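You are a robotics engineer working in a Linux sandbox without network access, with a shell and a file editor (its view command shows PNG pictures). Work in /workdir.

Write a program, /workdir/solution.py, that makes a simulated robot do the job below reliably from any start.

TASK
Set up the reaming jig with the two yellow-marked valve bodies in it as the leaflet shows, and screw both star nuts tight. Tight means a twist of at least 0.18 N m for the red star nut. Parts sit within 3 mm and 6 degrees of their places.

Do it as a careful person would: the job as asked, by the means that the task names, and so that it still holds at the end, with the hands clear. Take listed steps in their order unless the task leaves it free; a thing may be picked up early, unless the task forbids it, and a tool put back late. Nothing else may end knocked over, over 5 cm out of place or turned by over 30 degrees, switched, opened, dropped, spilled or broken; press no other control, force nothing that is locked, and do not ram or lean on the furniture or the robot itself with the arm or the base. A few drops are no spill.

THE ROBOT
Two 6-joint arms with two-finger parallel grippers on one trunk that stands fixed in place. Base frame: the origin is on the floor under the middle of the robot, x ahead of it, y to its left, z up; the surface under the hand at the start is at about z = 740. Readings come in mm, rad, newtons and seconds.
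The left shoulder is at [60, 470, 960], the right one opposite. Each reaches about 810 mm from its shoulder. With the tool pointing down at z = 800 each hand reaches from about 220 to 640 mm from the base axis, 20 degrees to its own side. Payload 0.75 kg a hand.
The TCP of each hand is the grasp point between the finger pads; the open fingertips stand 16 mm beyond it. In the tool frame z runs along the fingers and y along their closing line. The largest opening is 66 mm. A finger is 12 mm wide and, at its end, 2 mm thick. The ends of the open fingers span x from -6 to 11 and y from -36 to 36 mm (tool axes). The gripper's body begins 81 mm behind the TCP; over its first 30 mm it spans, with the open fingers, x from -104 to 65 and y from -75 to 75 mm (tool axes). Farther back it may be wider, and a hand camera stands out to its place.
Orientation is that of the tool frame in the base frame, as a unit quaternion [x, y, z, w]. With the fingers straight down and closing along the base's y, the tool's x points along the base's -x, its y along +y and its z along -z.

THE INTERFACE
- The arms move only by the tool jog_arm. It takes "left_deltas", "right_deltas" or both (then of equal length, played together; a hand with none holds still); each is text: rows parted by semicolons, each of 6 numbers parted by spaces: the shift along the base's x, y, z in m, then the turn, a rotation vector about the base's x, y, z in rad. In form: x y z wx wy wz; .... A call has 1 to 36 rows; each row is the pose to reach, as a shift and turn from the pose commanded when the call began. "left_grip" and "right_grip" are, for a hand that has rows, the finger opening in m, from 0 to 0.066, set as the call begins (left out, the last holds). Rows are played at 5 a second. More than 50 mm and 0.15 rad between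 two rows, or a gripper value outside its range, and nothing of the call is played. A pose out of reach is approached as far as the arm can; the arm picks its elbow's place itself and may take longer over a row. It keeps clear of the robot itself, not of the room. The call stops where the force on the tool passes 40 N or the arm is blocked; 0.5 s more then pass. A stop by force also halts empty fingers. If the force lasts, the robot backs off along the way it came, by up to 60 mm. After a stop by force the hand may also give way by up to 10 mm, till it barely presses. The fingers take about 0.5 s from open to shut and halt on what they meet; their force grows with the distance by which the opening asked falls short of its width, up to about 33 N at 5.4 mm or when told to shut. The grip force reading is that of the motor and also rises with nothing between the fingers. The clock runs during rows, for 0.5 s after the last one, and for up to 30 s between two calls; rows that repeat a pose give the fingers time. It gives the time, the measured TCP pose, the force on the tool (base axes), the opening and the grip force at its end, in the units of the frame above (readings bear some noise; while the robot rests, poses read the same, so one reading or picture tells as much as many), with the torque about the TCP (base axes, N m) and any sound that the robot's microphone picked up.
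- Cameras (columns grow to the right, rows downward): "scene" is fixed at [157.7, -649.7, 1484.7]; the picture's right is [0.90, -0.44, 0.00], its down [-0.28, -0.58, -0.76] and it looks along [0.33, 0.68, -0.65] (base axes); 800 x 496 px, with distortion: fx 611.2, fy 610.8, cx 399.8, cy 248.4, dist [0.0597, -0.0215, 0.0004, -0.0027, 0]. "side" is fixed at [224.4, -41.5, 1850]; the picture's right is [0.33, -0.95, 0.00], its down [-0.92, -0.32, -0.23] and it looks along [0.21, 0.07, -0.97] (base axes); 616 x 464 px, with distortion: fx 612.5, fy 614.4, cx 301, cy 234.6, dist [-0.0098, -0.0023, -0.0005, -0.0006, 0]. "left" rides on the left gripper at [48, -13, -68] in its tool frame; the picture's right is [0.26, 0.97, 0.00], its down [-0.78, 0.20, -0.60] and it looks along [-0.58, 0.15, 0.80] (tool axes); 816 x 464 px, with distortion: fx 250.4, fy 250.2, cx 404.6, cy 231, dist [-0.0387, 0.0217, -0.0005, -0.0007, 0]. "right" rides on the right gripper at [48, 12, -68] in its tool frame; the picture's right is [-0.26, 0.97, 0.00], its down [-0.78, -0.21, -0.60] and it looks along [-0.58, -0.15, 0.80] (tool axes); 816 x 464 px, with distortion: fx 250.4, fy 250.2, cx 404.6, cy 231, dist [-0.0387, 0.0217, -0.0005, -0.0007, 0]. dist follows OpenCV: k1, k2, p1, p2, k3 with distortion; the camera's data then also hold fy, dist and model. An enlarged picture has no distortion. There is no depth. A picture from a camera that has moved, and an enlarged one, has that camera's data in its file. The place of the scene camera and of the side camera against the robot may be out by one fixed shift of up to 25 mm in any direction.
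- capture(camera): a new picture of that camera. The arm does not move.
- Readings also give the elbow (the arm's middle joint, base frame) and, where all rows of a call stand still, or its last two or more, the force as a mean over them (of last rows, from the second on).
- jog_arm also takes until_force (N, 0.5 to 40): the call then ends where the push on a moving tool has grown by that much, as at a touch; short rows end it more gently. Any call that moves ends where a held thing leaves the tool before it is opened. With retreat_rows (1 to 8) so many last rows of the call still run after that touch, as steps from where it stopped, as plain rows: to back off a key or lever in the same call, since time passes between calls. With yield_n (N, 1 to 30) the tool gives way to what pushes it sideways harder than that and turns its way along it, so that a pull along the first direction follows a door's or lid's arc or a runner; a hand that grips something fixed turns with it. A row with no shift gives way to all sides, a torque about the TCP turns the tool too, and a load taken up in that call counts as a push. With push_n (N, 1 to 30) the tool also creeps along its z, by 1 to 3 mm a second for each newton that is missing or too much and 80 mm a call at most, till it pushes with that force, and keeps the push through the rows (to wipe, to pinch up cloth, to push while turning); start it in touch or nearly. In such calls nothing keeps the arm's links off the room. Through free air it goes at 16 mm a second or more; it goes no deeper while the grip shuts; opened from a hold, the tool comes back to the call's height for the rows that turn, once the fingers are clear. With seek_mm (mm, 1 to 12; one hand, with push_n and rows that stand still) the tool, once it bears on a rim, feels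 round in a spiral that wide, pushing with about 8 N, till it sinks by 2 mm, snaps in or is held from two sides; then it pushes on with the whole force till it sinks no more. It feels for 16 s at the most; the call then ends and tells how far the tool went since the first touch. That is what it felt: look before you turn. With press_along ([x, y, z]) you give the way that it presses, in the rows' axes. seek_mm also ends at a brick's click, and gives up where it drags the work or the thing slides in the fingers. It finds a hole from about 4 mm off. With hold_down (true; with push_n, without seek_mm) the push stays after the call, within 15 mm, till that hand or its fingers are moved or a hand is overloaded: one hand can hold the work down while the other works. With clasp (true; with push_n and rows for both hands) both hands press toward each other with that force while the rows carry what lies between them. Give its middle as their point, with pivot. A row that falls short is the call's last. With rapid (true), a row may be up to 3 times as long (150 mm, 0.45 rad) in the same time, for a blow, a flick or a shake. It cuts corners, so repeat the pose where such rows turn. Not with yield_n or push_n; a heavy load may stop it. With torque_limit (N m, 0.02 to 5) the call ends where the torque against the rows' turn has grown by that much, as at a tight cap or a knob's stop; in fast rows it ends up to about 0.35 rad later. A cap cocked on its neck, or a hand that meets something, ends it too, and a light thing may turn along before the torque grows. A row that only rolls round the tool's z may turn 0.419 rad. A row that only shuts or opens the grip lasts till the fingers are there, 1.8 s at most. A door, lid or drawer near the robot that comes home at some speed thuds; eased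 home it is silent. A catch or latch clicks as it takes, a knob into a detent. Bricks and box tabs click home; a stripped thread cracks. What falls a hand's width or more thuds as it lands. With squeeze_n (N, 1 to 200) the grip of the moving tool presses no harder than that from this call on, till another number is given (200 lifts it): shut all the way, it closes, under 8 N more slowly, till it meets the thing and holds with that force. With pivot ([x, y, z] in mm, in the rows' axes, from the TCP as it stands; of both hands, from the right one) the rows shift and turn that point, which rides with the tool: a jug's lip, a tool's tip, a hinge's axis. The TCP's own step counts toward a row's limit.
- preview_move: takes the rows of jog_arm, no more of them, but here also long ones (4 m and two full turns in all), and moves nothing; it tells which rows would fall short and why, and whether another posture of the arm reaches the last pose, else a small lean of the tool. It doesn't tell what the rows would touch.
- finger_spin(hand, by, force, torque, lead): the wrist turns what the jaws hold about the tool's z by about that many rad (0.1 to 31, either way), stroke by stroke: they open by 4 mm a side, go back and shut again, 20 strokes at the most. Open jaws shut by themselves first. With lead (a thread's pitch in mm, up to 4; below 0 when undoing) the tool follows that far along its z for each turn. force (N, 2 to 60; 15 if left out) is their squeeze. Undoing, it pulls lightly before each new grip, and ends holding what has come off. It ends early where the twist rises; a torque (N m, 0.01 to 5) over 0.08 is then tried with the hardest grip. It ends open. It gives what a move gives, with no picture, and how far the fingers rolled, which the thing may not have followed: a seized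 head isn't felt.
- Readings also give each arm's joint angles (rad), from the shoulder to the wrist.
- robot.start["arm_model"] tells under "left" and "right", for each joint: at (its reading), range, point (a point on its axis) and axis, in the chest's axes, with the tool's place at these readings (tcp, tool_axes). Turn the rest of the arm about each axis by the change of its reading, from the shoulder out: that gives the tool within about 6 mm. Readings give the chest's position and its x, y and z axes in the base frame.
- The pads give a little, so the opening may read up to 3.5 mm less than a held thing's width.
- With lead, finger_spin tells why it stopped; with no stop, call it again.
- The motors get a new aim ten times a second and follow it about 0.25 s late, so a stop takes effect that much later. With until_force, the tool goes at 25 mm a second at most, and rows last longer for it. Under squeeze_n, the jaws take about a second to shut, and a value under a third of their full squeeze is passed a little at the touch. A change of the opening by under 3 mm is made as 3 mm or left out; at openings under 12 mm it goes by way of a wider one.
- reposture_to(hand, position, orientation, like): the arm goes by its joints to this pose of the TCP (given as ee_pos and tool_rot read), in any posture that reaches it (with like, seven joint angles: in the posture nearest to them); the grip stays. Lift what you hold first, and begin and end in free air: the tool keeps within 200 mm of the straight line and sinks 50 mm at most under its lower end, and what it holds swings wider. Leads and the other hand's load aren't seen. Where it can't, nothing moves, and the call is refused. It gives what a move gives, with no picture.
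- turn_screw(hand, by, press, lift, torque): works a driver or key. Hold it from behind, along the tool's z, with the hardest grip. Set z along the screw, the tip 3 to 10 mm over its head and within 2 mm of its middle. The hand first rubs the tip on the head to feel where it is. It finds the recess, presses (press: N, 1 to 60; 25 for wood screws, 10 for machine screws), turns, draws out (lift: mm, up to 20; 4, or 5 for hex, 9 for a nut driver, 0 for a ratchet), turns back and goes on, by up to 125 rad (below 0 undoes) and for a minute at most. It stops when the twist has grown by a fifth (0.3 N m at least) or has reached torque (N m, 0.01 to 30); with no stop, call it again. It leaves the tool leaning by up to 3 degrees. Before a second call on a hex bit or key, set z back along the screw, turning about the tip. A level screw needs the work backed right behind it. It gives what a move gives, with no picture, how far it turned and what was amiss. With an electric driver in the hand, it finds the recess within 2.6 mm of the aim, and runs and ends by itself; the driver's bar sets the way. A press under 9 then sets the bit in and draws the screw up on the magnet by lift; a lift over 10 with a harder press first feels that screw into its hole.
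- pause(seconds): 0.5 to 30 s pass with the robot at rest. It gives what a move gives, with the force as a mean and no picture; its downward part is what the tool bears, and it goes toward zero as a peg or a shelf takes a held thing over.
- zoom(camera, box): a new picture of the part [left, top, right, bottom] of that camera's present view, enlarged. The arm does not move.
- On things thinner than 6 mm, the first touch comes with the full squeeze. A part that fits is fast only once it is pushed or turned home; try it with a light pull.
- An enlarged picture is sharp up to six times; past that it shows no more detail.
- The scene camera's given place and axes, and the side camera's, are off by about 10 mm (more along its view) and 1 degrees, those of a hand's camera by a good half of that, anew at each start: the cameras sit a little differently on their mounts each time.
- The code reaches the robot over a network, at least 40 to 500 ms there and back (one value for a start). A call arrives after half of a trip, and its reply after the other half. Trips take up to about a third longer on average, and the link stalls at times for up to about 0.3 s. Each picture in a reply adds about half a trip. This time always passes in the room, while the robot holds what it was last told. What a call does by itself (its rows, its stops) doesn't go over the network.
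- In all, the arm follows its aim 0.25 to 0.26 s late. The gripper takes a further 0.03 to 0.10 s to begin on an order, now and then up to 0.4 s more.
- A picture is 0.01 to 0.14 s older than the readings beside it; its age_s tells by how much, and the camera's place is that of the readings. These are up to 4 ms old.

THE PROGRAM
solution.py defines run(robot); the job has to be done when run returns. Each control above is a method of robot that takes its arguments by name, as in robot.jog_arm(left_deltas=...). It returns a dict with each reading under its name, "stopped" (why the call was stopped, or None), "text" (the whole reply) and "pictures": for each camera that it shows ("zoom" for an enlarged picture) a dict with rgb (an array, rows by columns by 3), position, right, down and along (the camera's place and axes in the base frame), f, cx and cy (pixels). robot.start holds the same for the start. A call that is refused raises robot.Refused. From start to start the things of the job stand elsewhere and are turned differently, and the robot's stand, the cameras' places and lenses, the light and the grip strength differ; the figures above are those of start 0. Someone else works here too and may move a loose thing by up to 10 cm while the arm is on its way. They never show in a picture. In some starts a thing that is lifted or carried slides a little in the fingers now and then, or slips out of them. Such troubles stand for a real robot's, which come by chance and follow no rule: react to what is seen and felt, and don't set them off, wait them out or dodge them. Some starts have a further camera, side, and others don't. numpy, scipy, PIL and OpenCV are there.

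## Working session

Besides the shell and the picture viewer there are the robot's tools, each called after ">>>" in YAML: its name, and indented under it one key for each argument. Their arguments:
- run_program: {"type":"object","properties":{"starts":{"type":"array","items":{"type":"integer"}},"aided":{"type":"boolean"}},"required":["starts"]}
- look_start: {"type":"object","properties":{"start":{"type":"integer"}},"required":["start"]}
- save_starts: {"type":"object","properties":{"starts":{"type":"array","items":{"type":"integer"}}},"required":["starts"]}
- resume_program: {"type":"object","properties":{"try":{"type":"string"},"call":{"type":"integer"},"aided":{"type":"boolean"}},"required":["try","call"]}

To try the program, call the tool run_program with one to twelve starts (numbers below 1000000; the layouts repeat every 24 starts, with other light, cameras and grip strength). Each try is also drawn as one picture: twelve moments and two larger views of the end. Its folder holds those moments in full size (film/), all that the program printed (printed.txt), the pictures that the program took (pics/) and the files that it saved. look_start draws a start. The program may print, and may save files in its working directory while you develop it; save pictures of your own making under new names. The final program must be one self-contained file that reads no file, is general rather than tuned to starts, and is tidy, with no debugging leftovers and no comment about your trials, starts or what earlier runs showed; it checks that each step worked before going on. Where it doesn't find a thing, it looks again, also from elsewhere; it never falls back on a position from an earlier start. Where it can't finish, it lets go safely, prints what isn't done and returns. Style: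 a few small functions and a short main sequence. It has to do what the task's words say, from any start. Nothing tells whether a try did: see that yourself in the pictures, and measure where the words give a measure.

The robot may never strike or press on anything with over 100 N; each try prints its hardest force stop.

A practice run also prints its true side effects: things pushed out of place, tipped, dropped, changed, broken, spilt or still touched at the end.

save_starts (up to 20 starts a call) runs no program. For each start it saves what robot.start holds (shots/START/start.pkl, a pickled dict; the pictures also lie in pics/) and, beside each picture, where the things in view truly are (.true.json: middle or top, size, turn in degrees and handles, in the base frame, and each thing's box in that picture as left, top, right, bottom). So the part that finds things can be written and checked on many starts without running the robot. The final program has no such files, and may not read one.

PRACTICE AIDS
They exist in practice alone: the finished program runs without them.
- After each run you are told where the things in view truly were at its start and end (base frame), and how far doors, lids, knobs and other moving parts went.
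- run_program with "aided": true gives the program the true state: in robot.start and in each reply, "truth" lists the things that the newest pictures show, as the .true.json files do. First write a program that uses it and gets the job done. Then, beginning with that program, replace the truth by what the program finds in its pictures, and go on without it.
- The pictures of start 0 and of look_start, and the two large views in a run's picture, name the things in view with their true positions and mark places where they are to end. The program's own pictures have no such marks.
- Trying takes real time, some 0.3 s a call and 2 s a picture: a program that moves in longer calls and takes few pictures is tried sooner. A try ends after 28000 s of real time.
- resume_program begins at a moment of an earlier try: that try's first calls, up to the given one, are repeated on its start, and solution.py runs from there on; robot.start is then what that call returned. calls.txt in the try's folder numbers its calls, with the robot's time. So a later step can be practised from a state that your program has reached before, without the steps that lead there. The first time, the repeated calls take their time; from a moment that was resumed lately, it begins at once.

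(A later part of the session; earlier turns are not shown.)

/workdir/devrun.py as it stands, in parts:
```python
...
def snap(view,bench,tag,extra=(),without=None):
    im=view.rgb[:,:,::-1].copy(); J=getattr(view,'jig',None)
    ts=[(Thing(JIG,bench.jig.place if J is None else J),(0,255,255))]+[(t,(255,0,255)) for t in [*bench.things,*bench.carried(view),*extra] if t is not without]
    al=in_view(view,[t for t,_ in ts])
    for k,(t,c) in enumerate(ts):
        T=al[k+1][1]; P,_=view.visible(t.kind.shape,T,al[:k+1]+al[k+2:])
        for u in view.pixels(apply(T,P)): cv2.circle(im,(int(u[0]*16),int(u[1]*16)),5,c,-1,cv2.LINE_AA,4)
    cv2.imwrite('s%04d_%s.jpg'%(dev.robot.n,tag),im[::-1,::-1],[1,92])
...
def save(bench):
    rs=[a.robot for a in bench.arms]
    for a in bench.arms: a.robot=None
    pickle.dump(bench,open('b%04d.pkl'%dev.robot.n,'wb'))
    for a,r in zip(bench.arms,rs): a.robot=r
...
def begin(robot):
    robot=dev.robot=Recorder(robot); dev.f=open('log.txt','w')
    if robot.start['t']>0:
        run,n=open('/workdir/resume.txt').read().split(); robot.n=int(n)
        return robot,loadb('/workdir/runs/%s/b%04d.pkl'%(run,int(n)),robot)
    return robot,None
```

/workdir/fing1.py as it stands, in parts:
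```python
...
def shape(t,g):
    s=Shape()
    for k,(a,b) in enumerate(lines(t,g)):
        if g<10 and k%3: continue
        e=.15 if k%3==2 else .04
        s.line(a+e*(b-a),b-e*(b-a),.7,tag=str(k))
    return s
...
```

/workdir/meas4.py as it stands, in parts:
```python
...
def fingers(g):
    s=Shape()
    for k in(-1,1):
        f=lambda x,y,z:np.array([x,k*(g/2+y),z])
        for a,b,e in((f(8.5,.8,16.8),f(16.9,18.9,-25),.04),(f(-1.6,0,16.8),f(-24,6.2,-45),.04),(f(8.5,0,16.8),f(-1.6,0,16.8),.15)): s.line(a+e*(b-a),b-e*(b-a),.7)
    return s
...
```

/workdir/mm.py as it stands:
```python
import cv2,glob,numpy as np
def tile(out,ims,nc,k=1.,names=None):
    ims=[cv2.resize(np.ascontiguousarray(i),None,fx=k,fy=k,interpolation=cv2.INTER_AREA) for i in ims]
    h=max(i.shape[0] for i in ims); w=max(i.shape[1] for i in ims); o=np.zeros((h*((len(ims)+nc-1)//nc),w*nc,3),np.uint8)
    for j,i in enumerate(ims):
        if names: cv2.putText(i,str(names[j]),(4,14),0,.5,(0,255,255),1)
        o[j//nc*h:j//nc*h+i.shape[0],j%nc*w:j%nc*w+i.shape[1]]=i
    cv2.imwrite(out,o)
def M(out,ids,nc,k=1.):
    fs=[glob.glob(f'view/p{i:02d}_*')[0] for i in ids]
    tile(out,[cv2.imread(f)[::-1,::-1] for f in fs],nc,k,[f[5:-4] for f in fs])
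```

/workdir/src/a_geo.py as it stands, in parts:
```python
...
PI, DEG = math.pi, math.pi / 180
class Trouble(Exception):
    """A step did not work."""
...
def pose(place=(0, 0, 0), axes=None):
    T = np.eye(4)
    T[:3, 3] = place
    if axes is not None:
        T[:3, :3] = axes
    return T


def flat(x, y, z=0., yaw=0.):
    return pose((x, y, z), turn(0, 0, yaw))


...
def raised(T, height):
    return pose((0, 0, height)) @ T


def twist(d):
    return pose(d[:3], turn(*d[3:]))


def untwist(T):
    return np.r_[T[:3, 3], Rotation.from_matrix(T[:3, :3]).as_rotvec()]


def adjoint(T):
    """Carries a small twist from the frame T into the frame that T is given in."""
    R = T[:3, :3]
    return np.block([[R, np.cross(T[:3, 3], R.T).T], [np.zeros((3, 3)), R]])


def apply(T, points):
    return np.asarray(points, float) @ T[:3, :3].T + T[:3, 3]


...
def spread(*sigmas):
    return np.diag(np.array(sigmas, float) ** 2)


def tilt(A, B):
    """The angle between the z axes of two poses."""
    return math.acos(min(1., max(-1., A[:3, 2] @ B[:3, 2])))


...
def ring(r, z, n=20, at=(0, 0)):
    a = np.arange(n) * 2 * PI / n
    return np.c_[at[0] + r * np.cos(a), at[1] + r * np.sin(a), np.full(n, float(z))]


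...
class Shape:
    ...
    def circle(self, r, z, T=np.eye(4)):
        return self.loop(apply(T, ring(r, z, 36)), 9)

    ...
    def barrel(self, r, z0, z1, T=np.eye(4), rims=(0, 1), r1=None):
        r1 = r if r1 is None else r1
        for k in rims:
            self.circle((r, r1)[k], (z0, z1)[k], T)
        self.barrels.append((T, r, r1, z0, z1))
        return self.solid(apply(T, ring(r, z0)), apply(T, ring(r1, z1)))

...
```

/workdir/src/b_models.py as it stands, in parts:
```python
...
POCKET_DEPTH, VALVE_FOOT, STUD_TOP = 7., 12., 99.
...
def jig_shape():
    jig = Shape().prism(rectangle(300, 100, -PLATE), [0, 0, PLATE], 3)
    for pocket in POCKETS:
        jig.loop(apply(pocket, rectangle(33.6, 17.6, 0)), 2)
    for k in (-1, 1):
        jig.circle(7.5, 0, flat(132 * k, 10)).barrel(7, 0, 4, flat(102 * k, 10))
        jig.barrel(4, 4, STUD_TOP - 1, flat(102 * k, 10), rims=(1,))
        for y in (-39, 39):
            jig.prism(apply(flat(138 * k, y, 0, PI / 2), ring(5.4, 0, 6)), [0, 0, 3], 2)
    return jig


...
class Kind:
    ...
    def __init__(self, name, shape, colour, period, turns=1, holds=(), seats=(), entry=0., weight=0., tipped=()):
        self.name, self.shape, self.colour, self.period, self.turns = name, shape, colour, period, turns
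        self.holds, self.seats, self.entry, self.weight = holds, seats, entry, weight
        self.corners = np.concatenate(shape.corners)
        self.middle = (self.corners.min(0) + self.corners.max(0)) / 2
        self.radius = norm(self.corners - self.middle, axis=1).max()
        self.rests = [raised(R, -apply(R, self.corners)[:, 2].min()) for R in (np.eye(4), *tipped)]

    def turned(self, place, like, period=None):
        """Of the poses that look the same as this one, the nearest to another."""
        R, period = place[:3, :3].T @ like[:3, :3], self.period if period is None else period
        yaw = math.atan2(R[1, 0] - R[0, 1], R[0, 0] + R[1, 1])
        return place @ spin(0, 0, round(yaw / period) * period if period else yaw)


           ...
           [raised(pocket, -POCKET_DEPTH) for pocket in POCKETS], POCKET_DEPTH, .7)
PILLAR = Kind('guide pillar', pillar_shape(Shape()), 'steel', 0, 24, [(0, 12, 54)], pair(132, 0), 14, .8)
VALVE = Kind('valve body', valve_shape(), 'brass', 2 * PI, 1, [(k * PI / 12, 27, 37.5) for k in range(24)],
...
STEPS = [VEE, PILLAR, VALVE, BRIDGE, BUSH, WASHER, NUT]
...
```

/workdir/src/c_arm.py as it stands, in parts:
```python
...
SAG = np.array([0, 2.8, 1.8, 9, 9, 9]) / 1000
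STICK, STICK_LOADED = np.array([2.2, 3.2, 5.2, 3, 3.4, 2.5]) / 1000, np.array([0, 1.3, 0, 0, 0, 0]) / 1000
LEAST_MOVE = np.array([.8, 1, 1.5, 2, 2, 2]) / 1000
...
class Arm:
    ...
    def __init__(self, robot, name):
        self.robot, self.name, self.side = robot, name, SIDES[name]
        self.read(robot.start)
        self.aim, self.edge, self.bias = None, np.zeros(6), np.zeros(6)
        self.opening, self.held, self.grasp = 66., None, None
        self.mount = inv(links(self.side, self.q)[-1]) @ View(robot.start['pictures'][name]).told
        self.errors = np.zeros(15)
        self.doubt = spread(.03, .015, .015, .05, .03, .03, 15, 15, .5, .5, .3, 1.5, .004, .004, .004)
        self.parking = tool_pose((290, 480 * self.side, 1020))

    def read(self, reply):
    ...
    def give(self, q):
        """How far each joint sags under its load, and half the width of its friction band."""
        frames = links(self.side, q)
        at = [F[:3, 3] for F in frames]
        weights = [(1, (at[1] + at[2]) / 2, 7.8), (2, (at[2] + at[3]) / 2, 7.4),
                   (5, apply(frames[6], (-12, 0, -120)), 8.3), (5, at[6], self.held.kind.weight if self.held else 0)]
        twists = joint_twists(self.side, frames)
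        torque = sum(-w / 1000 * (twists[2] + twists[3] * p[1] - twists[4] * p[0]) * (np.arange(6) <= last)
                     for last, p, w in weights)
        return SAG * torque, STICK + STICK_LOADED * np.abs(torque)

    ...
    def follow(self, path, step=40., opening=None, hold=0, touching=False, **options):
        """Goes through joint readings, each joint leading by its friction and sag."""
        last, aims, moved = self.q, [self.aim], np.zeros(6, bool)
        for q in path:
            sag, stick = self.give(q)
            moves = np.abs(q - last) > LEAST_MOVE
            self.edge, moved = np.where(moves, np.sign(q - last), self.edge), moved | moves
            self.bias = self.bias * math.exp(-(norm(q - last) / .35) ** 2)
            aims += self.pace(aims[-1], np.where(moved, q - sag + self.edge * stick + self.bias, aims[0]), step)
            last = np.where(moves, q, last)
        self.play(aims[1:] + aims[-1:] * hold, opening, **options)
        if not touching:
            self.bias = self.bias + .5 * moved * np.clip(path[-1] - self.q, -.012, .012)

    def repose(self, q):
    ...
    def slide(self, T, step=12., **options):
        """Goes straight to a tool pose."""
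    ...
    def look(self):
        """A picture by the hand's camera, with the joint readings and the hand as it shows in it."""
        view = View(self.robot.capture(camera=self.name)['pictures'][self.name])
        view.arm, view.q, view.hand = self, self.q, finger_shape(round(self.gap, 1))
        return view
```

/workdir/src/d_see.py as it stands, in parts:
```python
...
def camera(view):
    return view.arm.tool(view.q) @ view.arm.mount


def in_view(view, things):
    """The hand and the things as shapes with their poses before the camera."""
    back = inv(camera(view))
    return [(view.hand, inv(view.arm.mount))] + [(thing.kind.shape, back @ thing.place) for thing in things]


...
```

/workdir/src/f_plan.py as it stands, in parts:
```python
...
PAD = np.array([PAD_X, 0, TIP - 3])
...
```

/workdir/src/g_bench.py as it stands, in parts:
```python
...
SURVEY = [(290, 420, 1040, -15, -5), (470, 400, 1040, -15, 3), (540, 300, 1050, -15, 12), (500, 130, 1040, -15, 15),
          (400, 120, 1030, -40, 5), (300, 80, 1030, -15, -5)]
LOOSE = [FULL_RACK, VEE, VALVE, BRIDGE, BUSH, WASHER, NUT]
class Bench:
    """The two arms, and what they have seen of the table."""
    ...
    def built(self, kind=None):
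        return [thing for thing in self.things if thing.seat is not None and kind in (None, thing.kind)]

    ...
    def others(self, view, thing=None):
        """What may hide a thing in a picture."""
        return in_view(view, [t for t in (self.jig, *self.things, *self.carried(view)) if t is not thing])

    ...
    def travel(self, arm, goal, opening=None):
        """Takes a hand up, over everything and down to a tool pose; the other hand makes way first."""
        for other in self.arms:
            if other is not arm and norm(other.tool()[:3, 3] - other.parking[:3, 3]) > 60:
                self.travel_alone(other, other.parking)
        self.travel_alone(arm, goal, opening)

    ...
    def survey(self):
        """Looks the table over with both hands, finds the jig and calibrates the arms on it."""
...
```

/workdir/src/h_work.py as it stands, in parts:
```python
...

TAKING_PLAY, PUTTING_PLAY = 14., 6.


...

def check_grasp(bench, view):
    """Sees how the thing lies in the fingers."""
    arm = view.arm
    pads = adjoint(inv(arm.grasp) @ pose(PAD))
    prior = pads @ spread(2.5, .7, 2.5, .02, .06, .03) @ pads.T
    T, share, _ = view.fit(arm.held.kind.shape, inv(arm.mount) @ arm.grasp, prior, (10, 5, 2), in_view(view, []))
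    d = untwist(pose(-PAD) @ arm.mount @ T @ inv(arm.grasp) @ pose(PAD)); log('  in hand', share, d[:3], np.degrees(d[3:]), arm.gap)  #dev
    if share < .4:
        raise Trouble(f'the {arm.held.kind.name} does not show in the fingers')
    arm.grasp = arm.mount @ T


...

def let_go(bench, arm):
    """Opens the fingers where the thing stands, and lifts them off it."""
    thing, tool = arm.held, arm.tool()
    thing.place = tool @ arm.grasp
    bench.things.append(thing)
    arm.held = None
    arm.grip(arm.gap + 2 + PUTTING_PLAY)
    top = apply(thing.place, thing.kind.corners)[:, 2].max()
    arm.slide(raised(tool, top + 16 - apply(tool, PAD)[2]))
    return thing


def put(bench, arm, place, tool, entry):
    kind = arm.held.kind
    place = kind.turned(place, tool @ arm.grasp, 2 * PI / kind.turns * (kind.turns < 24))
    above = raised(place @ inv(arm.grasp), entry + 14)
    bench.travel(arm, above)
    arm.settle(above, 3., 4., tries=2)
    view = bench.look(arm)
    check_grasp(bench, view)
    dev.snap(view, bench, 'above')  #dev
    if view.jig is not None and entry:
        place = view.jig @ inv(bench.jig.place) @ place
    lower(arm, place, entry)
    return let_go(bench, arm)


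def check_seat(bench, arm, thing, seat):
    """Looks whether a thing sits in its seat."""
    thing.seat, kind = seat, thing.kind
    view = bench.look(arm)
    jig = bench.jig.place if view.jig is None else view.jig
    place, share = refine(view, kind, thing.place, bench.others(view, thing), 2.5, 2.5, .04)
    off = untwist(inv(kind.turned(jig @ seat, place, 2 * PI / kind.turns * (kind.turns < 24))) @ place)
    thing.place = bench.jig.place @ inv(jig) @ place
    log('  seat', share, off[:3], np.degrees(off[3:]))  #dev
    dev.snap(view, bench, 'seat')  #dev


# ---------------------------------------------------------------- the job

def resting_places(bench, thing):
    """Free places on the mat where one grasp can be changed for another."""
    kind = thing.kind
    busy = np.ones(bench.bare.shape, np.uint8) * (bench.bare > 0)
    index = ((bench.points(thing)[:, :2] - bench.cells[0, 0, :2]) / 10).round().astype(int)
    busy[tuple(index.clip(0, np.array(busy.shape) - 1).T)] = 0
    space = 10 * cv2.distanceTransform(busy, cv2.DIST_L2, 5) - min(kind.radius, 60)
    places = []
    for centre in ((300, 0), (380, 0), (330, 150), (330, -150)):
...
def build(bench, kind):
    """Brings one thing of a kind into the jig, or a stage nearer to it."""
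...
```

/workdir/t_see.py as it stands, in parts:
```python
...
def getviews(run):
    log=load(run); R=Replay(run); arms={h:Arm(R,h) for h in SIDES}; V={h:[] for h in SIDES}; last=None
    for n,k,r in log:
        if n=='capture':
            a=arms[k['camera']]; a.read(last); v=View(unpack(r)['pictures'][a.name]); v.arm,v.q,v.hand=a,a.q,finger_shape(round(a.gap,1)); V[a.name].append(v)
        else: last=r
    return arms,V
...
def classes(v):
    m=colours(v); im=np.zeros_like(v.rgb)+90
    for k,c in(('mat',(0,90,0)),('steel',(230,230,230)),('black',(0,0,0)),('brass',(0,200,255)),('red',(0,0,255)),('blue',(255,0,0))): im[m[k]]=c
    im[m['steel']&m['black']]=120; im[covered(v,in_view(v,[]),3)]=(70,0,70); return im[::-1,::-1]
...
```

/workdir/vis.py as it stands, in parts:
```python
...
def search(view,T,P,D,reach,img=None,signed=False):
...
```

```bash
cd /workdir; cut -c12-330 runs/012_start0/log.txt | tail -n +9 | grep -v settle
```

```text
ramp [0.0 4.4 -8.7 -0.4 4.2 0.8] [0.1 6.2 -13.6 0.1 7.0 2.0] [0.9 -1.1 0.4]
ramp [0.0 4.5 -8.8 -0.4 4.3 0.8] [0.2 2.5 -4.9 0.2 3.1 0.0] [0.1 -0.4 0.0]
ramp [0.0 4.5 -8.9 -0.4 4.3 0.9] [0.9 1.8 -3.1 -1.1 2.1 2.0] [-0.2 -0.4 -0.2]
ramp [0.0 4.6 -9.1 -0.4 4.4 0.9] [0.5 5.1 -12.7 -1.3 6.8 1.0] [0.8 -1.0 0.8]
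ramp [0.0 4.7 -9.2 -0.4 4.5 0.9] [0.6 5.5 -11.0 -0.9 4.8 2.0] [0.6 -1.0 0.1]
ramp [0.0 4.7 -9.3 -0.4 4.5 0.9] [-0.3 7.0 -14.3 0.9 7.5 2.0] [0.9 -1.0 0.2]
ramp [0.0 4.8 -9.5 -0.4 4.6 0.9] [0.8 1.3 -2.7 -1.0 0.6 0.0] [0.1 -0.5 -0.0]
ramp [0.0 4.9 -9.6 -0.4 4.7 0.9] [0.3 5.2 -11.4 -1.2 6.3 0.0] [0.7 -0.7 0.3]
ramp [0.0 5.0 -9.8 -0.4 4.8 0.9] [-0.4 8.9 -18.2 1.3 12.4 10.0] [0.6 -0.9 0.1]
ramp [0.0 5.0 -9.9 -0.4 4.8 0.9] [0.2 4.9 -10.1 -1.9 5.8 2.0] [0.6 -0.4 0.0]
ramp [0.0 5.1 -10.1 -0.4 4.9 0.9] [0.3 6.7 -12.5 -0.2 4.8 0.0] [0.8 -1.0 -0.2]
ramp [0.0 5.2 -10.3 -0.4 5.0 0.9] [0.0 6.4 -12.5 -1.0 6.3 2.0] [0.8 -0.6 -0.1]
ramp [0.0 5.3 -10.5 -0.4 5.1 1.0] [0.0 0.9 -2.4 -0.1 1.1 0.0] [0.2 -0.2 0.2]
ramp [-0.0 -5.3 10.5 0.4 -5.1 -1.0] [-0.4 1.1 -1.9 1.1 0.9 0.0] [0.1 -0.1 -0.1]
ramp [-0.0 -5.2 10.3 0.4 -5.0 -0.9] [0.0 0.0 0.0 0.0 0.0 0.0] [0.0 0.0 0.0]
ramp [-0.0 -5.1 10.1 0.4 -4.9 -0.9] [0.6 -0.8 3.4 -1.1 -2.2 0.0] [-0.4 0.1 -0.6]
ramp [-0.0 -5.0 9.9 0.4 -4.8 -0.9] [0.2 0.5 3.6 0.1 -4.3 0.0] [-0.2 0.0 -1.3]
ramp [-0.0 -5.0 9.8 0.4 -4.8 -0.9] [-0.1 -0.2 11.0 -0.1 -4.7 0.0] [-1.3 1.4 -3.3]
ramp [-0.0 -4.9 9.6 0.4 -4.7 -0.9] [0.0 -0.7 15.9 0.0 -7.0 0.0] [-1.9 1.9 -4.5]
ramp [-0.0 -4.8 9.5 0.4 -4.6 -0.9] [0.1 0.0 8.2 0.1 -4.9 0.0] [-0.9 0.9 -2.5]
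ramp [-0.0 -4.7 9.3 0.4 -4.5 -0.9] [0.4 -0.5 12.5 0.5 -8.6 0.0] [-1.3 1.0 -3.5]
ramp [-0.0 -4.7 9.2 0.4 -4.5 -0.9] [0.6 -0.4 0.3 0.3 -0.1 0.0] [-0.3 -0.3 0.2]
ramp [-0.0 -4.6 9.1 0.4 -4.4 -0.9] [-0.1 -3.2 8.6 -0.2 -6.1 0.0] [-0.3 0.6 -0.6]
ramp [-0.0 -4.5 8.9 0.4 -4.3 -0.9] [0.4 -4.1 7.2 -0.9 -0.4 0.0] [-1.0 0.8 0.1]
ramp [-0.0 -4.5 8.8 0.4 -4.3 -0.8] [-0.0 -5.3 12.5 1.0 -5.2 -2.0] [-1.2 1.0 -0.6]
ramp [-0.0 -4.4 8.7 0.4 -4.2 -0.8] [-0.2 -3.4 10.3 0.2 -4.8 -2.0] [-0.9 1.0 -1.0]
ramp [-0.0 -4.4 8.6 0.4 -4.2 -0.8] [0.3 -4.1 7.5 -0.3 -2.2 -1.0] [-0.8 0.6 0.1]
(0, 0) seek [2.4 -1.7 -8.6] -> [-0.1 1.9 2.2] 9s stopped in row 10 (left hand): it sank and bears again, or is held from two sides; the commanded pose is now the measured one [-2.0, 1.5, 2.5] t: 293.4
t: 293.4
: [467.5, 24.6, 780.3]
ot: [0.702, 0.699, -0.078, 0.116]
force: [-2.0, 1.5, 2.5]
orce: [-0.26, 1.39, 6.91]
torque: [-0.03, -0.01, 0.02]
_gap: 29.4
force: 33.4
angles: [0.778, 0.955, 0.0, 1.0, 0.19, 0.963, -0.888]
 [259.2, 274.1, 1085.0]
s: [289.0, -479.8, 1023.0]
rot: [-0.003, 1.0, -0.003, 0.002]
_force: [0.3, 0.0, 0.0]
force: [0.02, 0.01, -0.04]
_torque: [0.0, -0.01, 0.01]
r_gap: 66.0
_force: 0.0
 angles: [-0.04, -0.426, 0.0, 2.114, -0.003, 1.45, -0.045]
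: [-10.1, -466.9, 1257.9]
 allow a turn about the tool's z of: [2.094, -3.84]
ol went since the first touch: [-4.2, 2.1, -6.4]
ion: [0.1, 0.0, 959.9]
 [[1.0, 0.0, 0.0001], [0.0, 1.0, 0.0], [-0.0001, 0.0, 1.0]]
row 10 (left hand): it sank and bears again, or is held from two sides; the commanded pose is now the measured one
(0, 0) push [0.1 -0.6 -10.3] -> [-1.1 2.1 3.0] 3s None [-2.0, 2.8, 14.2] 
(0, 0) step [-0.1 0.7 -8.7] -> [-0.5 -0.5 -0.3] 2s [-0.2 0.1 -4.8] [-0.3 -1.5 -2.9] [-0.5 -0.5 -0.3]
(1.5, 0) seek [-1.4 0.0 -10.1] -> [-0.4 -0.5 1.2] 6s stopped in row 10 (left hand): it sank and bears again, or is held from two sides; the commanded pose is now the measured one [2.0, -1.7, 4.1] t: 319.6
(1.5, 0) push [-1.8 -0.0 -8.6] -> [-8.9 5.8 -5.3] 3s None [-3.4, 4.5, 11.8] 
(1.5, 0) step [-1.8 -0.5 -9.3] -> [-0.7 0.7 -3.2] 7s [-0.2 0.2 -6.0] [-0.7 0.9 -4.6] [-0.6 0.8 -3.5] [-0.6 1.0 -3.6] [-0.7 0.9 -3.4] [-0.7 0.9 -3.3] [-0.6 0.7 -3.3] [-0.7 0.7 -3.2]
(0, -1.5) seek [0.1 1.8 -10.8] -> [0.2 -0.6 1.4] 8s stopped in row 10 (left hand): it sank and bears again, or is held from two sides; the commanded pose is now the measured one [-1.8, 0.8, 4.5] t: 350.3
(0, -1.5) push [-0.5 1.5 -9.7] -> [-0.8 1.0 -3.5] 3s None [-2.1, 3.1, 7.7] 
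(0, -1.5) step [0.2 1.1 -8.7] -> [-1.4 4.1 -4.5] 8s [0.8 3.0 -5.8] [0.4 2.8 -4.2] [-0.4 3.3 -4.3] [-0.5 3.3 -4.3] [-0.4 3.3 -4.2] [-0.6 3.4 -4.3] [-0.8 3.7 -4.3] [-1.4 4.1 -4.5]
(-2.5, 0) seek [1.9 0.6 -10.1] -> [-0.1 -0.5 1.3] 8s stopped in row 10 (left hand): it sank and bears again, or is held from two sides; the commanded pose is now the measured one [-0.4, 0.5, 4.7] t: 383.9
(-2.5, 0) push [2.5 -0.4 -8.2] -> [-0.9 1.0 -3.1] 3s None [1.1, 0.7, 11.5] 
(-2.5, 0) step [0.7 -1.0 -10.5] -> [-0.0 -2.0 -0.6] 7s [0.6 -0.2 -9.7] [2.7 0.5 -6.4] [0.8 -0.7 -3.6] [-0.2 -0.5 -3.2] [-0.2 -0.6 -3.1] [-0.2 -0.7 -3.1] [-0.2 -0.8 -2.9] [-0.0 -2.0 -0.6]
(0, 2.5) seek [-0.5 -2.3 -8.1] -> [-1.9 6.2 -5.5] 19s None [7.7, -4.5, 7.9] t: 431.0
(0, 2.5) push [-0.2 -3.0 -8.5] -> [-1.7 4.4 -4.5] 3s None [-5.3, 5.6, 13.4] 
(0, 2.5) step [-1.0 -1.6 -9.6] -> [0.5 -2.1 0.2] 3s [-1.5 -0.5 -8.9] [-1.1 -2.0 -4.8] [0.6 -2.4 -1.9] [0.5 -2.1 0.2]
(3, -3) seek [-4.5 3.0 -9.5] -> [-0.8 7.4 -5.5] 18s None [1.4, 1.2, 8.3] t: 477.5
(3, -3) push [-3.6 3.1 -11.6] -> [-8.5 6.4 -5.5] 3s None [-5.9, 4.2, 11.4] 
(3, -3) step [-3.3 3.1 -9.1] -> [-3.2 4.0 -5.7] 7s [-2.7 3.1 -5.8] [-3.1 3.4 -5.6] [-3.1 3.6 -5.5] [-3.1 3.6 -5.5] [-3.0 3.6 -5.5] [-3.1 3.7 -5.6] [-3.1 3.8 -5.7] [-3.2 4.0 -5.7]
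(-3, -3) seek [2.7 3.5 -9.2] -> [-0.2 7.0 -5.1] 19s None [8.4, -3.5, 8.7] t: 529.5
(-3, -3) push [3.2 3.3 -9.6] -> [-3.0 8.6 -5.1] 3s None [-3.1, 4.0, 15.1] 
(-3, -3) step [2.9 3.5 -10.3] -> [0.2 2.3 -3.6] 7s [2.1 3.2 -7.3] [1.2 3.9 -4.9] [0.8 3.9 -4.6] [0.4 2.4 -3.7] [0.2 2.3 -3.6] [0.3 2.3 -3.6] [0.3 2.3 -3.6] [0.2 2.3 -3.6]
  in hand 0.75 [-0.4 -0.0 0.9] [-0.2 -11.0 -0.0] 29.40
0)
^^^^^^^^^^^^^^^^^^^^^^^^^^^^^^^^^^^^^^^^^^^^^^^^^^^^^^^^^^^^^^^^^^^^^^^^^^^^^^^^^^^^^^^
rkdir/src/h_work.py", line 103, in put
rm, place, entry)
^^^^^^^^^^^^^^^^^
ution.py", line 31, in bench_lower
rouble('end')
le: end
```

```bash
cd /workdir; python - <<'E'
s=open('src/c_arm.py').read()
s=s.replace("np.array([2.2, 3.2, 5.2, 3, 3.4, 2.5]) / 1000, np.array([0, 1.3, 0, 0, 0, 0]) / 1000","np.array([2.8, 4, 7, 3, 4.4, 3]) / 1000, np.array([0, 1.45, 0, 0, 0, 0]) / 1000")
s=s.replace("self.aim, self.edge, self.bias = None, np.zeros(6), np.zeros(6)","self.aim, self.edge, self.bias, self.slack = None, np.zeros(6), np.zeros(6), np.zeros(6)")
s=s.replace("return SAG * torque, STICK + STICK_LOADED * np.abs(torque)","return SAG * torque, STICK + STICK_LOADED * np.abs(torque) + self.slack")
s=s.replace('''            self.bias = self.bias + .5 * moved * np.clip(path[-1] - self.q, -.012, .012)
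''','''            short = moved * np.clip(path[-1] - self.q, -.012, .012)
            self.bias, self.slack = self.bias + .4 * short, np.clip(self.slack + .08 * self.edge * short, -.002, .008)
''')
open('src/c_arm.py','w').write(s)

s=open('src/h_work.py').read()
a=s.index("def check_grasp("); b=s.index("def let_go(")
s=s[:a]+'''def best_fit(view, shape, T, prior, moves, others):
    """Fits a shape from its expected pose and, if that does not convince, from other starts."""
    def fitted(start, reaches):
        fit, share, _ = view.fit(shape, T, prior, reaches, others, start=start)
        moved = untwist(inv(T) @ fit)
        return share - .02 * math.sqrt(moved @ inv(prior) @ moved), fit
    fits = [fitted(T, (3, 2)), fitted(T, (7, 4, 2))]
    if max(score for score, _ in fits) < .72:
        fits += [fitted(T @ move, (10, 5, 2)) for move in moves]
    return max(fits, key=lambda fit: fit[0])


def check_grasp(view):
    """Sees how the thing lies in the fingers."""
    arm = view.arm
    pads = inv(arm.grasp) @ pose(PAD)
    prior = adjoint(pads) @ spread(2.5, .7, 2.5, .02, .06, .03) @ adjoint(pads).T
    slips = [pads @ twist([x, 0, z, 0, pitch, 0]) @ inv(pads) for x, z, pitch in product((-4, 0, 4), (-4, 0, 4), (-.15, 0, .15))]
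    share, T = best_fit(view, arm.held.kind.shape, inv(arm.mount) @ arm.grasp, prior, slips, in_view(view, []))
    d = untwist(pose(-PAD) @ arm.mount @ T @ inv(arm.grasp) @ pose(PAD)); log('  in hand', share, d[:3], np.degrees(d[3:]), arm.gap)  #dev
    if share < .35:
        raise Trouble(f'the {arm.held.kind.name} does not show in the fingers')
    arm.grasp = arm.mount @ T


def lower(arm, place, entry):
    """Lowers the held thing in light steps till it sinks no more. Gives how far above its place it stays."""
    tool, foot = place @ inv(arm.grasp), apply(arm.grasp, (0, 0, arm.held.kind.corners[:, 2].min()))
    stalls, trace = 0, []
    for _ in range(30):
        miss = arm.miss(tool, foot)
        height, aside = -miss[2], norm(miss[:2])
        trace.append(miss)  #dev
        if height < 0 or stalls > 2 + 2 * (height < entry - 2.5):
            break
        if height > entry + .5:
            level = max(min(entry + 3, height), height - 7) if height > entry + 4.5 or aside > .9 else height - 3.5
            arm.slide(raised(tool, level), touching=level < entry + 1)
            continue
        inside = height < entry - 2.5
        shift = (ring(1.2, 0, 3)[stalls % 3] * (stalls > 0) - miss * (.6, .6, 0)) * inside
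        arm.slide(pose(shift) @ raised(tool, max(height - (6 if height < entry - 6 and not stalls else 3), -2)), touching=True)
        stalls = stalls + 1 if height + arm.miss(tool, foot)[2] < .6 else 0
    log('  lower', *trace)  #dev
    return height


'''+s[b:]
a=s.index("def put("); b=s.index("# ---------------------------------------------------------------- the job")
s=s[:a]+'''def put(bench, arm, place, tool, entry):
    """Carries the held thing to a place and lets it in, aiming anew where it stays on a rim."""
    kind = arm.held.kind
    place = kind.turned(place, tool @ arm.grasp, kind.choice)
    bench.travel(arm, raised(place @ inv(arm.grasp), entry + 14))
    for offset in AIMS:
        view = bench.look(arm)
        check_grasp(view)
        dev.snap(view, bench, 'above')  #dev
        seen = view.jig @ inv(bench.jig.place) @ place if view.jig is not None and entry else place
        if lower(arm, pose(offset) @ seen, entry) < max(entry - 2.8, 3):
            return let_go(bench, arm)
        arm.slide(raised(place @ inv(arm.grasp), entry + 8), touching=True)
    raise Trouble(f'the {kind.name} does not go in')


def check_seat(bench, arm, thing, seat):
    """Looks whether a thing sits in its seat; if not, it counts as loose where it is."""
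    thing.seat, kind = seat, thing.kind
    view = bench.look(arm)
    jig, eye = bench.jig.place if view.jig is None else view.jig, camera(view)
    place = kind.turned(jig @ seat, thing.place, kind.choice)
    middle = adjoint(pose(kind.middle))
    prior = middle @ spread(3, 3, 4, .1, .1, .1) @ middle.T
    moves = [inv(place) @ thing.place] + [pose((x, y, min(kind.entry, 7))) for x, y in product((-3, 0, 3), repeat=2)]
    share, T = best_fit(view, kind.shape, inv(eye) @ place, prior, moves, bench.others(view, thing))
    off, lean = apply(inv(place) @ eye @ T, kind.middle) - kind.middle, tilt(place, eye @ T)
    log('  seat', share, off, np.degrees(lean))  #dev
    thing.place = bench.jig.place @ inv(jig) @ eye @ T
    dev.snap(view, bench, 'seat')  #dev
    if share < .4 or norm(off) > 2.8 or lean > 5.5 * DEG:
        thing.seat = None
        raise Trouble(f'the {kind.name} is not in its seat')
    thing.place = kind.turned(bench.jig.place @ seat, thing.place, kind.choice)


'''+s[b:]
s=s.replace("TAKING_PLAY, PUTTING_PLAY = 14., 6.","TAKING_PLAY, PUTTING_PLAY = 14., 6.\nAIMS = np.r_[np.zeros((2, 3)), ring(1.5, 0, 4), ring(2.8, 0, 6)]")
open('src/h_work.py','w').write(s)

s=open('src/b_models.py').read()
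s=s.replace("        self.corners = np.concatenate(shape.corners)\n","        self.choice = 2 * PI / turns if turns < 24 else 0\n        self.corners = np.concatenate(shape.corners)\n")
s=s.replace("[(0, 12, 54)]","[(0, 12, 30), (0, 12, 54)]")
s=s.replace("jig.barrel(4, 4, STUD_TOP - 1, flat(102 * k, 10), rims=(1,))","jig.barrel(4, 4, STUD_TOP - 1, flat(102 * k, 10), rims=()).circle(3.3, STUD_TOP, flat(102 * k, 10))")
open('src/b_models.py','w').write(s)

s=open('src/g_bench.py').read()
s=s.replace("(400, 120, 1030, -40, 5), (300, 80, 1030, -15, -5)]","(470, 170, 1010, -75, 8), (380, 120, 1030, -20, 0), (290, 100, 1030, -15, -5)]")
open('src/g_bench.py','w').write(s)
E
cat > solution.py <<'E'
import sys; sys.path[:0]=['/workdir','/workdir/src']
from devrun import *
def run(robot):
    robot,bench=begin(robot)
    try:
        if bench is None:
            bench=Bench(robot); bench.survey()
        for kind in STEPS[:6]:
            for n in range(len(kind.seats)*2+3):
                if len(bench.built(kind))==len(kind.seats): break
                save(bench)
                try: build(bench,kind)
                except Trouble as e:
                    log('TROUBLE',e)
                    if any(a.held for a in bench.arms): raise
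            else: break
        save(bench)
    except Exception: log(traceback.format_exc()[-400:])
E
cat > lg.py <<'E'
import sys,glob,re
# lg.py run [from [to]] : compact log
run=sys.argv[1]; a=int(sys.argv[2]) if len(sys.argv)>2 else 0; b=int(sys.argv[3]) if len(sys.argv)>3 else 1e9
for d in sorted(glob.glob('/workdir/runs/%s*'%run)):
    print('==',d.split('/')[-1]); line=''
    for l in open(d+'/log.txt'):
        w=l.split()
        if not w: continue
        if not w[0].isdigit(): line+=' '+l.strip()[:150]; continue
        n=int(w[0])
        if not a<=n<=b or len(w)<3: continue
        k=w[2]; r=' '.join(w[3:])
        if k=='MOVE':
            m=re.search(r'(relay|\[.*?\]) <.*?> (left|right) (\d+) (\S+) .* t(\S+)>$',r); print(line); line='%d/%ss %s %s %s%s c%s t%s:'%(n,w[1],w[4][:4] if w[3]!='vee' else 'vee',m[1].replace('.0',''),m[2][0],m[3],m[4][:-1],m[5][:-2])
        elif k=='in': v=re.findall(r'-?[\d.]+',r); line+=' H%s(%s,%s,p%s)'%(v[0][1:],v[1],v[3],v[5])
        elif k=='lower': v=re.findall(r'\[(.*?)\]',r); line+=' L%d[%s]'%(len(v),v[-1])
        elif k=='seat': line+=' S'+r[1:]
        elif k=='screw': line+=' '+r
        elif k in('TROUBLE','gone','NOTE'): line+=' !%d %s'%(n,r[:60] if k!='gone' else 'gone '+r[:9])
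        elif k in('Traceback',) or k not in('cal','settle','new','locate','gripped','direct','jig','left','right'): line+=' '+l.strip()[:200]
    print(line)
E
```

```text
(no output)
```

>>> run_program:
  starts: [0,7,3]

```text
start 0: the program ran to its end; ended at 169 s after 107 calls; force stops 0; side effects: none; picture: runs/013_start0/film.png
truly, at the start (base frame, mm): black vee block middle [440.0, 266.0, 753.0], turned -36.0 degrees; black vee block middle [339.0, 455.0, 753.0], turned -50.0 degrees; black vee block middle [586.0, 361.0, 753.0], turned -173.0 degrees; black vee block middle [396.0, 320.0, 753.0], turned -159.0 degrees; black vee block middle [584.0, 189.0, 753.0], turned -132.0 degrees; black vee block middle [559.0, 239.0, 753.0], turned -32.0 degrees; blue bridge plate middle [321.0, 114.0, 746.0], turned 66.0 degrees; yellow-marked valve body middle [676.0, -318.0, 765.0], turned -8.0 degrees; guide pillar middle [510.0, 345.0, 789.0], turned -90.0 degrees; knurled guide bush middle [519.0, -195.0, 751.0], turned 137.0 degrees; thick brass washer middle [404.0, -147.0, 744.0], turned 130.0 degrees; yellow-marked valve body middle [589.0, -61.0, 765.0], turned -95.0 degrees; guide pillar middle [510.0, 295.0, 789.0], turned -90.0 degrees; knurled guide bush middle [349.0, -209.0, 751.0], turned 164.0 degrees; thick brass washer middle [326.0, -117.0, 744.0], turned 162.0 degrees; red star nut middle [409.0, -257.0, 750.0], turned 25.0 degrees
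truly, at the end (base frame, mm): black vee block middle [444.0, 268.0, 753.0], turned -40.0 degrees; black vee block middle [470.0, -27.0, 766.0], turned 0.0 degrees; black vee block middle [470.0, 127.0, 766.0], turned 0.0 degrees; black vee block middle [396.0, 320.0, 753.0], turned -159.0 degrees; black vee block middle [584.0, 189.0, 753.0], turned -132.0 degrees; black vee block middle [443.0, 0.0, 766.0], turned -90.0 degrees; blue bridge plate middle [321.0, 114.0, 746.0], turned 66.0 degrees; yellow-marked valve body middle [676.0, -318.0, 765.0], turned -8.0 degrees; guide pillar middle [510.0, 345.0, 789.0], turned -90.0 degrees; knurled guide bush middle [519.0, -195.0, 751.0], turned 137.0 degrees; thick brass washer middle [404.0, -147.0, 744.0], turned 130.0 degrees; yellow-marked valve body middle [589.0, -61.0, 765.0], turned -95.0 degrees; guide pillar middle [510.0, 295.0, 789.0], turned -90.0 degrees; knurled guide bush middle [349.0, -209.0, 751.0], turned 164.0 degrees; thick brass washer middle [326.0, -117.0, 744.0], turned 162.0 degrees; red star nut middle [409.0, -257.0, 750.0], turned 25.0 degrees

start 7: the program ran to its end; ended at 46 s after 32 calls; force stops 0; side effects: none; picture: runs/013_start7/film.png
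truly, at the start (base frame, mm): black vee block middle [338.0, 211.0, 753.0], turned -23.0 degrees; black vee block middle [624.0, 265.0, 753.0], turned -160.0 degrees; black vee block middle [382.0, 127.0, 753.0], turned -14.0 degrees; black vee block middle [620.0, -239.0, 753.0], turned 9.0 degrees; black vee block middle [526.0, 213.0, 753.0], turned -65.0 degrees; black vee block middle [574.0, 60.0, 753.0], turned -87.0 degrees; blue bridge plate middle [370.0, -150.0, 746.0], turned -89.0 degrees; yellow-marked valve body middle [724.0, -294.0, 765.0], turned 6.0 degrees; guide pillar middle [464.0, 105.0, 789.0], turned -104.0 degrees; knurled guide bush middle [700.0, -421.0, 751.0], turned -63.0 degrees; thick brass washer middle [649.0, -329.0, 744.0], turned -133.0 degrees; yellow-marked valve body middle [431.0, -502.0, 765.0], turned 58.0 degrees; guide pillar middle [452.0, 57.0, 789.0], turned -104.0 degrees; knurled guide bush middle [310.0, -155.0, 751.0], turned -151.0 degrees; thick brass washer middle [381.0, -419.0, 744.0], turned 75.0 degrees; red star nut middle [378.0, -338.0, 750.0], turned -166.0 degrees
truly, at the end (base frame, mm): black vee block middle [338.0, 211.0, 753.0], turned -23.0 degrees; black vee block middle [624.0, 265.0, 753.0], turned -160.0 degrees; black vee block middle [382.0, 127.0, 753.0], turned -14.0 degrees; black vee block middle [620.0, -239.0, 753.0], turned 9.0 degrees; black vee block middle [526.0, 213.0, 753.0], turned -65.0 degrees; black vee block middle [574.0, 60.0, 753.0], turned -87.0 degrees; blue bridge plate middle [370.0, -150.0, 746.0], turned -89.0 degrees; yellow-marked valve body middle [724.0, -294.0, 765.0], turned 6.0 degrees; guide pillar middle [464.0, 105.0, 789.0], turned -104.0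 degrees; knurled guide bush middle [700.0, -421.0, 751.0], turned -63.0 degrees; thick brass washer middle [649.0, -329.0, 744.0], turned -133.0 degrees; yellow-marked valve body middle [431.0, -502.0, 765.0], turned 58.0 degrees; guide pillar middle [452.0, 57.0, 789.0], turned -104.0 degrees; knurled guide bush middle [310.0, -155.0, 751.0], turned -151.0 degrees; thick brass washer middle [381.0, -419.0, 744.0], turned 75.0 degrees; red star nut middle [378.0, -338.0, 750.0], turned -166.0 degrees

start 3: the program ran to its end; ended at 222 s after 148 calls; force stops 1, the hardest at 44 N; side effects: rj vee2 is still touched; rj vee5 is still touched; picture: runs/013_start3/film.png
truly, at the start (base frame, mm): black vee block middle [558.0, 127.0, 753.0], turned 141.0 degrees; black vee block middle [480.0, 413.0, 753.0], turned -133.0 degrees; black vee block middle [393.0, 347.0, 753.0], turned 140.0 degrees; black vee block middle [299.0, 192.0, 753.0], turned 51.0 degrees; black vee block middle [320.0, 438.0, 753.0], turned 49.0 degrees; black vee block middle [419.0, 228.0, 753.0], turned 152.0 degrees; blue bridge plate middle [314.0, 11.0, 746.0], turned 113.0 degrees; yellow-marked valve body middle [462.0, -202.0, 765.0], turned 91.0 degrees; guide pillar middle [570.0, 312.0, 789.0], turned -100.0 degrees; knurled guide bush middle [460.0, -331.0, 751.0], turned -101.0 degrees; thick brass washer middle [567.0, 13.0, 744.0], turned -174.0 degrees; yellow-marked valve body middle [697.0, -163.0, 765.0], turned 118.0 degrees; guide pillar middle [561.0, 263.0, 789.0], turned -100.0 degrees; knurled guide bush middle [542.0, -231.0, 751.0], turned -71.0 degrees; thick brass washer middle [342.0, -342.0, 744.0], turned 8.0 degrees; red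 star nut middle [389.0, -356.0, 750.0], turned 84.0 degrees
truly, at the end (base frame, mm): black vee block middle [558.0, 127.0, 753.0], turned 141.0 degrees; black vee block middle [470.0, 77.0, 766.0], turned -180.0 degrees; black vee block middle [261.0, -54.0, 779.0], turned 134.0 degrees; black vee block middle [338.0, 114.0, 753.0], turned 48.0 degrees; black vee block middle [320.0, 438.0, 753.0], turned 49.0 degrees; black vee block middle [271.0, -61.0, 753.0], turned 167.0 degrees; blue bridge plate middle [314.0, 11.0, 746.0], turned 113.0 degrees; yellow-marked valve body middle [462.0, -202.0, 765.0], turned 91.0 degrees; guide pillar middle [570.0, 312.0, 789.0], turned -100.0 degrees; knurled guide bush middle [460.0, -331.0, 751.0], turned -101.0 degrees; thick brass washer middle [567.0, 13.0, 744.0], turned -174.0 degrees; yellow-marked valve body middle [697.0, -163.0, 765.0], turned 118.0 degrees; guide pillar middle [561.0, 263.0, 789.0], turned -100.0 degrees; knurled guide bush middle [542.0, -231.0, 751.0], turned -71.0 degrees; thick brass washer middle [342.0, -342.0, 744.0], turned 8.0 degrees; red star nut middle [389.0, -356.0, 750.0], turned 84.0 degrees
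```

```bash
cd /workdir; python lg.py 013 | cut -c1-420; grep -A3 -e 'lower' runs/013_start0/log.txt | grep lower | cut -c1-330; tail -n 16 runs/013_start3/log.txt | cut -c1-250
```

```text
== 013_start0

32/40s vee [77 10] l30 c2.4 t23: H.87(-0.6,2.6,p-0.5) L6[-0.3 0.7 1.3] S.78 [0.3 1.0 0.1] 3.16
50/81s vee [-77 10] l30 c1.6 t16: H.72(-1.9,-1.0,p1.4) L9[0.7 -1.3 0.3] S.79 [0.4 -0.6 -1.3] 2.09
75/121s vee [50 -17] l14 c0.9 t16: H.89(-0.3,-0.1,p0.2) L9[-0.1 1.5 1.3] S.91 [-0.9 -0.3 -2.2] 2.66
98/152s vee [23 10] l30 c1.7 t16: !107 stopped in row 4 (left hand): the held thing left the tool;  107   169 ^^^^^^^^^^^^ File "/workdir/src/c_arm.py", line 145, in follow self.play(aims[1:] + aims[-1:] * hold, opening, **options) ~~~~~~~~~^^^^^^^^^^^^^^^^^^^^^^^^^^^^^^^^^^^^^^^^^^^^^^^^^ File "/workdir/src/c_arm.py", line 121, in play raise Trouble(self.reply['stopped']) a_geo.Trouble: stopped in row 4 (left hand):
== 013_start3

32/39s vee [77 10] r14 c6.7 t45: !35 the vee block does not show
35/68s vee relay l14 c0.4 t8: H.76(-0.1,-0.3,p-0.3) L30[0.7 -0.5 -0.8]
79/126s vee [-77 10] l14 c5.3 t45: H.86(-0.1,-0.6,p0.2) L6[0.1 -0.1 0.5] S.99 [-0.1 -0.2 -1.2] 0.75
99/154s vee [77 10] r14 c4.5 t45: !118 the vee block is not between the fingers
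118/187s vee [77 10] r14 c5.0 t45: !122 the vee block does not show
122/190s vee relay l14 c0.5 t0: H.76(-0.5,-0.8,p0.4) !148 stopped in row 1 (left hand): the force on the tool passed i 148   222  follow self.play(aims[1:] + aims[-1:] * hold, opening, **options) ~~~~~~~~~^^^^^^^^^^^^^^^^^^^^^^^^^^^^^^^^^^^^^^^^^^^^^^^^^ File "/workdir/src/c_arm.py", line 121, in play raise Trouble(self.reply['stopped']) a_geo.Trouble: stopped in row 1 (left hand): the force on the tool passed its li
== 013_start7
 32    46 Traceback (most recent call last): File "solution.py", line 7, in run bench=Bench(robot); bench.survey() ~~~~~~~~~~~~^^ File "/workdir/src/g_bench.py", line 145, in survey best, T = find_jig(views) ~~~~~~~~^^^^^^^ File "/workdir/src/d_see.py", line 159, in find_jig raise Trouble('the jig was not found') a_geo.Trouble: the jig was not found
  47    77   lower [1.0 -0.5 -19.5] [1.1 2.4 -13.8] [-0.1 -0.0 -8.7] [-0.0 0.8 -4.9] [0.2 0.5 -1.8] [-0.3 0.7 1.3]
  72   118   lower [1.0 -1.1 -21.3] [0.7 -0.7 -13.6] [-3.1 1.5 -8.5] [0.6 -1.5 -9.1] [0.6 -0.2 -10.5] [0.2 0.4 -7.8] [-0.0 0.7 -5.7] [0.2 0.9 -4.5] [0.7 -1.3 0.3]
  95   148   lower [-0.9 -0.3 -20.0] [1.0 0.4 -12.8] [1.5 -0.0 -10.0] [-0.3 -0.5 -7.7] [-2.3 -0.9 -4.8] [-2.0 1.1 -4.3] [0.0 1.4 -1.9] [-0.4 1.8 -0.5] [-0.1 1.5 1.3]
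 122   190 TROUBLE the vee block does not show
 122   190 direct [1.3, 2.4, 7.8, 0.7, 3.0]
 122   190 MOVE vee block <395.9 359.0 738.9 y141.3 t0.1> relay <270.0 -40.0 740.0 y135.0 t0.0> left 14 0.50 <398.5 357.0 766.4 y141.3 t0.1> <272.4 -42.4 767.5 y135.0 t0.0>
 127   200   locate <395.9 359.0 738.9 y141.3 t0.1> <396.8 360.7 739.0 y141.3 t0.1> 0.84
 130   203    settle [-0.1 0.1 0.2]
 131   205   gripped 13.60 14 [-0.9 -0.0 0.6]
 135   211    cal 0.88 [-0.1 0.6 -1.1] [-0.1 0.0 -0.0] 2.67
 135   211   in hand 0.76 [-0.5 -0.0 -0.8] [0.2 0.4 -0.2] 13.80
 148   222 TROUBLE stopped in row 1 (left hand): the force on the tool passed its limit at 44 N (the readings are from after the stop); the commanded pose is now the measured one
 148   222  follow
    self.play(aims[1:] + aims[-1:] * hold, opening, **options)
    ~~~~~~~~~^^^^^^^^^^^^^^^^^^^^^^^^^^^^^^^^^^^^^^^^^^^^^^^^^
  File "/workdir/src/c_arm.py", line 121, in play
    raise Trouble(self.reply['stopped'])
a_geo.Trouble: stopped in row 1 (left hand): the force on the tool passed its limit at 44 N (the readings are from after the stop); the commanded pose is now the measured one
```

```bash
cd /workdir; grep -e locate -e gripped -e MOVE -e gone -e ' new ' runs/013_start3/log.txt | awk '$1>32' | cut -c1-200; cat > t1.py <<'E'
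from t_see import *
import glob
arms,V=getviews('013_start7')
ims=[cv2.imread(f) for n in (35,122) for f in glob.glob('runs/013_start3/s%04d*'%n)]
for k in (3,4): v=V['left'][k]; ims+=[v.rgb[::-1,::-1,::-1],classes(v)]
tile('view/a.png',ims,2)
E
rm -f view/a.png; python t1.py
```

```text
  35    68   locate <304.5 204.8 740.0 y51.9 t0.1> <304.5 204.8 740.0 y51.9 t0.1> 0.00
  35    68 MOVE vee block <425.6 244.1 737.4 y153.0 t0.4> relay <280.0 -60.0 740.0 y135.0 t0.0> left 14 0.45 <427.0 243.2 766.0 y152.9 t7.9> <281.1 -61.1 768.5 y135.0 t8.0>
  40    84   locate <425.6 244.1 737.4 y153.0 t0.4> <424.7 241.5 739.4 y152.9 t0.4> 0.88
  43    89   gripped 13.60 14 [0.9 -0.6 0.8]
  79   126 MOVE vee block <481.6 428.4 739.8 y48.1 t0.1> [-77.0 10.0] <477.4 92.1 753.0 y1.0 t0.0> left 14 5.31 <473.9 419.8 763.7 y48.2 t45.0> <465.8 91.9 776.9 y1.0 t45.0>
  83   134   locate <481.6 428.4 739.8 y48.1 t0.1> <483.2 426.6 739.4 y47.6 t0.2> 0.90
  87   139   gripped 13.60 14 [-1.5 0.7 -0.3]
  99   154 MOVE vee block <279.9 -60.7 740.9 y135.0 t0.2> [77.0 10.0] <480.0 -61.8 753.0 y1.0 t0.0> right 14 4.59 <288.1 -68.9 764.9 y135.0 t44.8> <468.4 -62.0 776.9 y1.0 t45.0>
 104   167   locate <279.9 -60.7 740.9 y135.0 t0.2> <280.0 -58.8 738.7 y135.3 t0.3> 0.80
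 116   184   gripped 0.00 14 [-19.1 9.1 -3.8]
 118   187 MOVE vee block <280.0 -58.8 738.7 y135.3 t0.3> [77.0 10.0] <480.0 -61.8 753.0 y1.0 t0.0> right 14 5.06 <288.3 -66.9 762.7 y135.0 t45.0> <468.4 -62.0 776.9 y1.0 t45.0>
 122   190   locate <280.0 -58.8 738.7 y135.3 t0.3> <281.1 -58.0 738.6 y136.3 t0.3> 0.05
 122   190 MOVE vee block <395.9 359.0 738.9 y141.3 t0.1> relay <270.0 -40.0 740.0 y135.0 t0.0> left 14 0.50 <398.5 357.0 766.4 y141.3 t0.1> <272.4 -42.4 767.5 y135.0 t0.0>
 127   200   locate <395.9 359.0 738.9 y141.3 t0.1> <396.8 360.7 739.0 y141.3 t0.1> 0.84
 131   205   gripped 13.60 14 [-0.9 -0.0 0.6]
```

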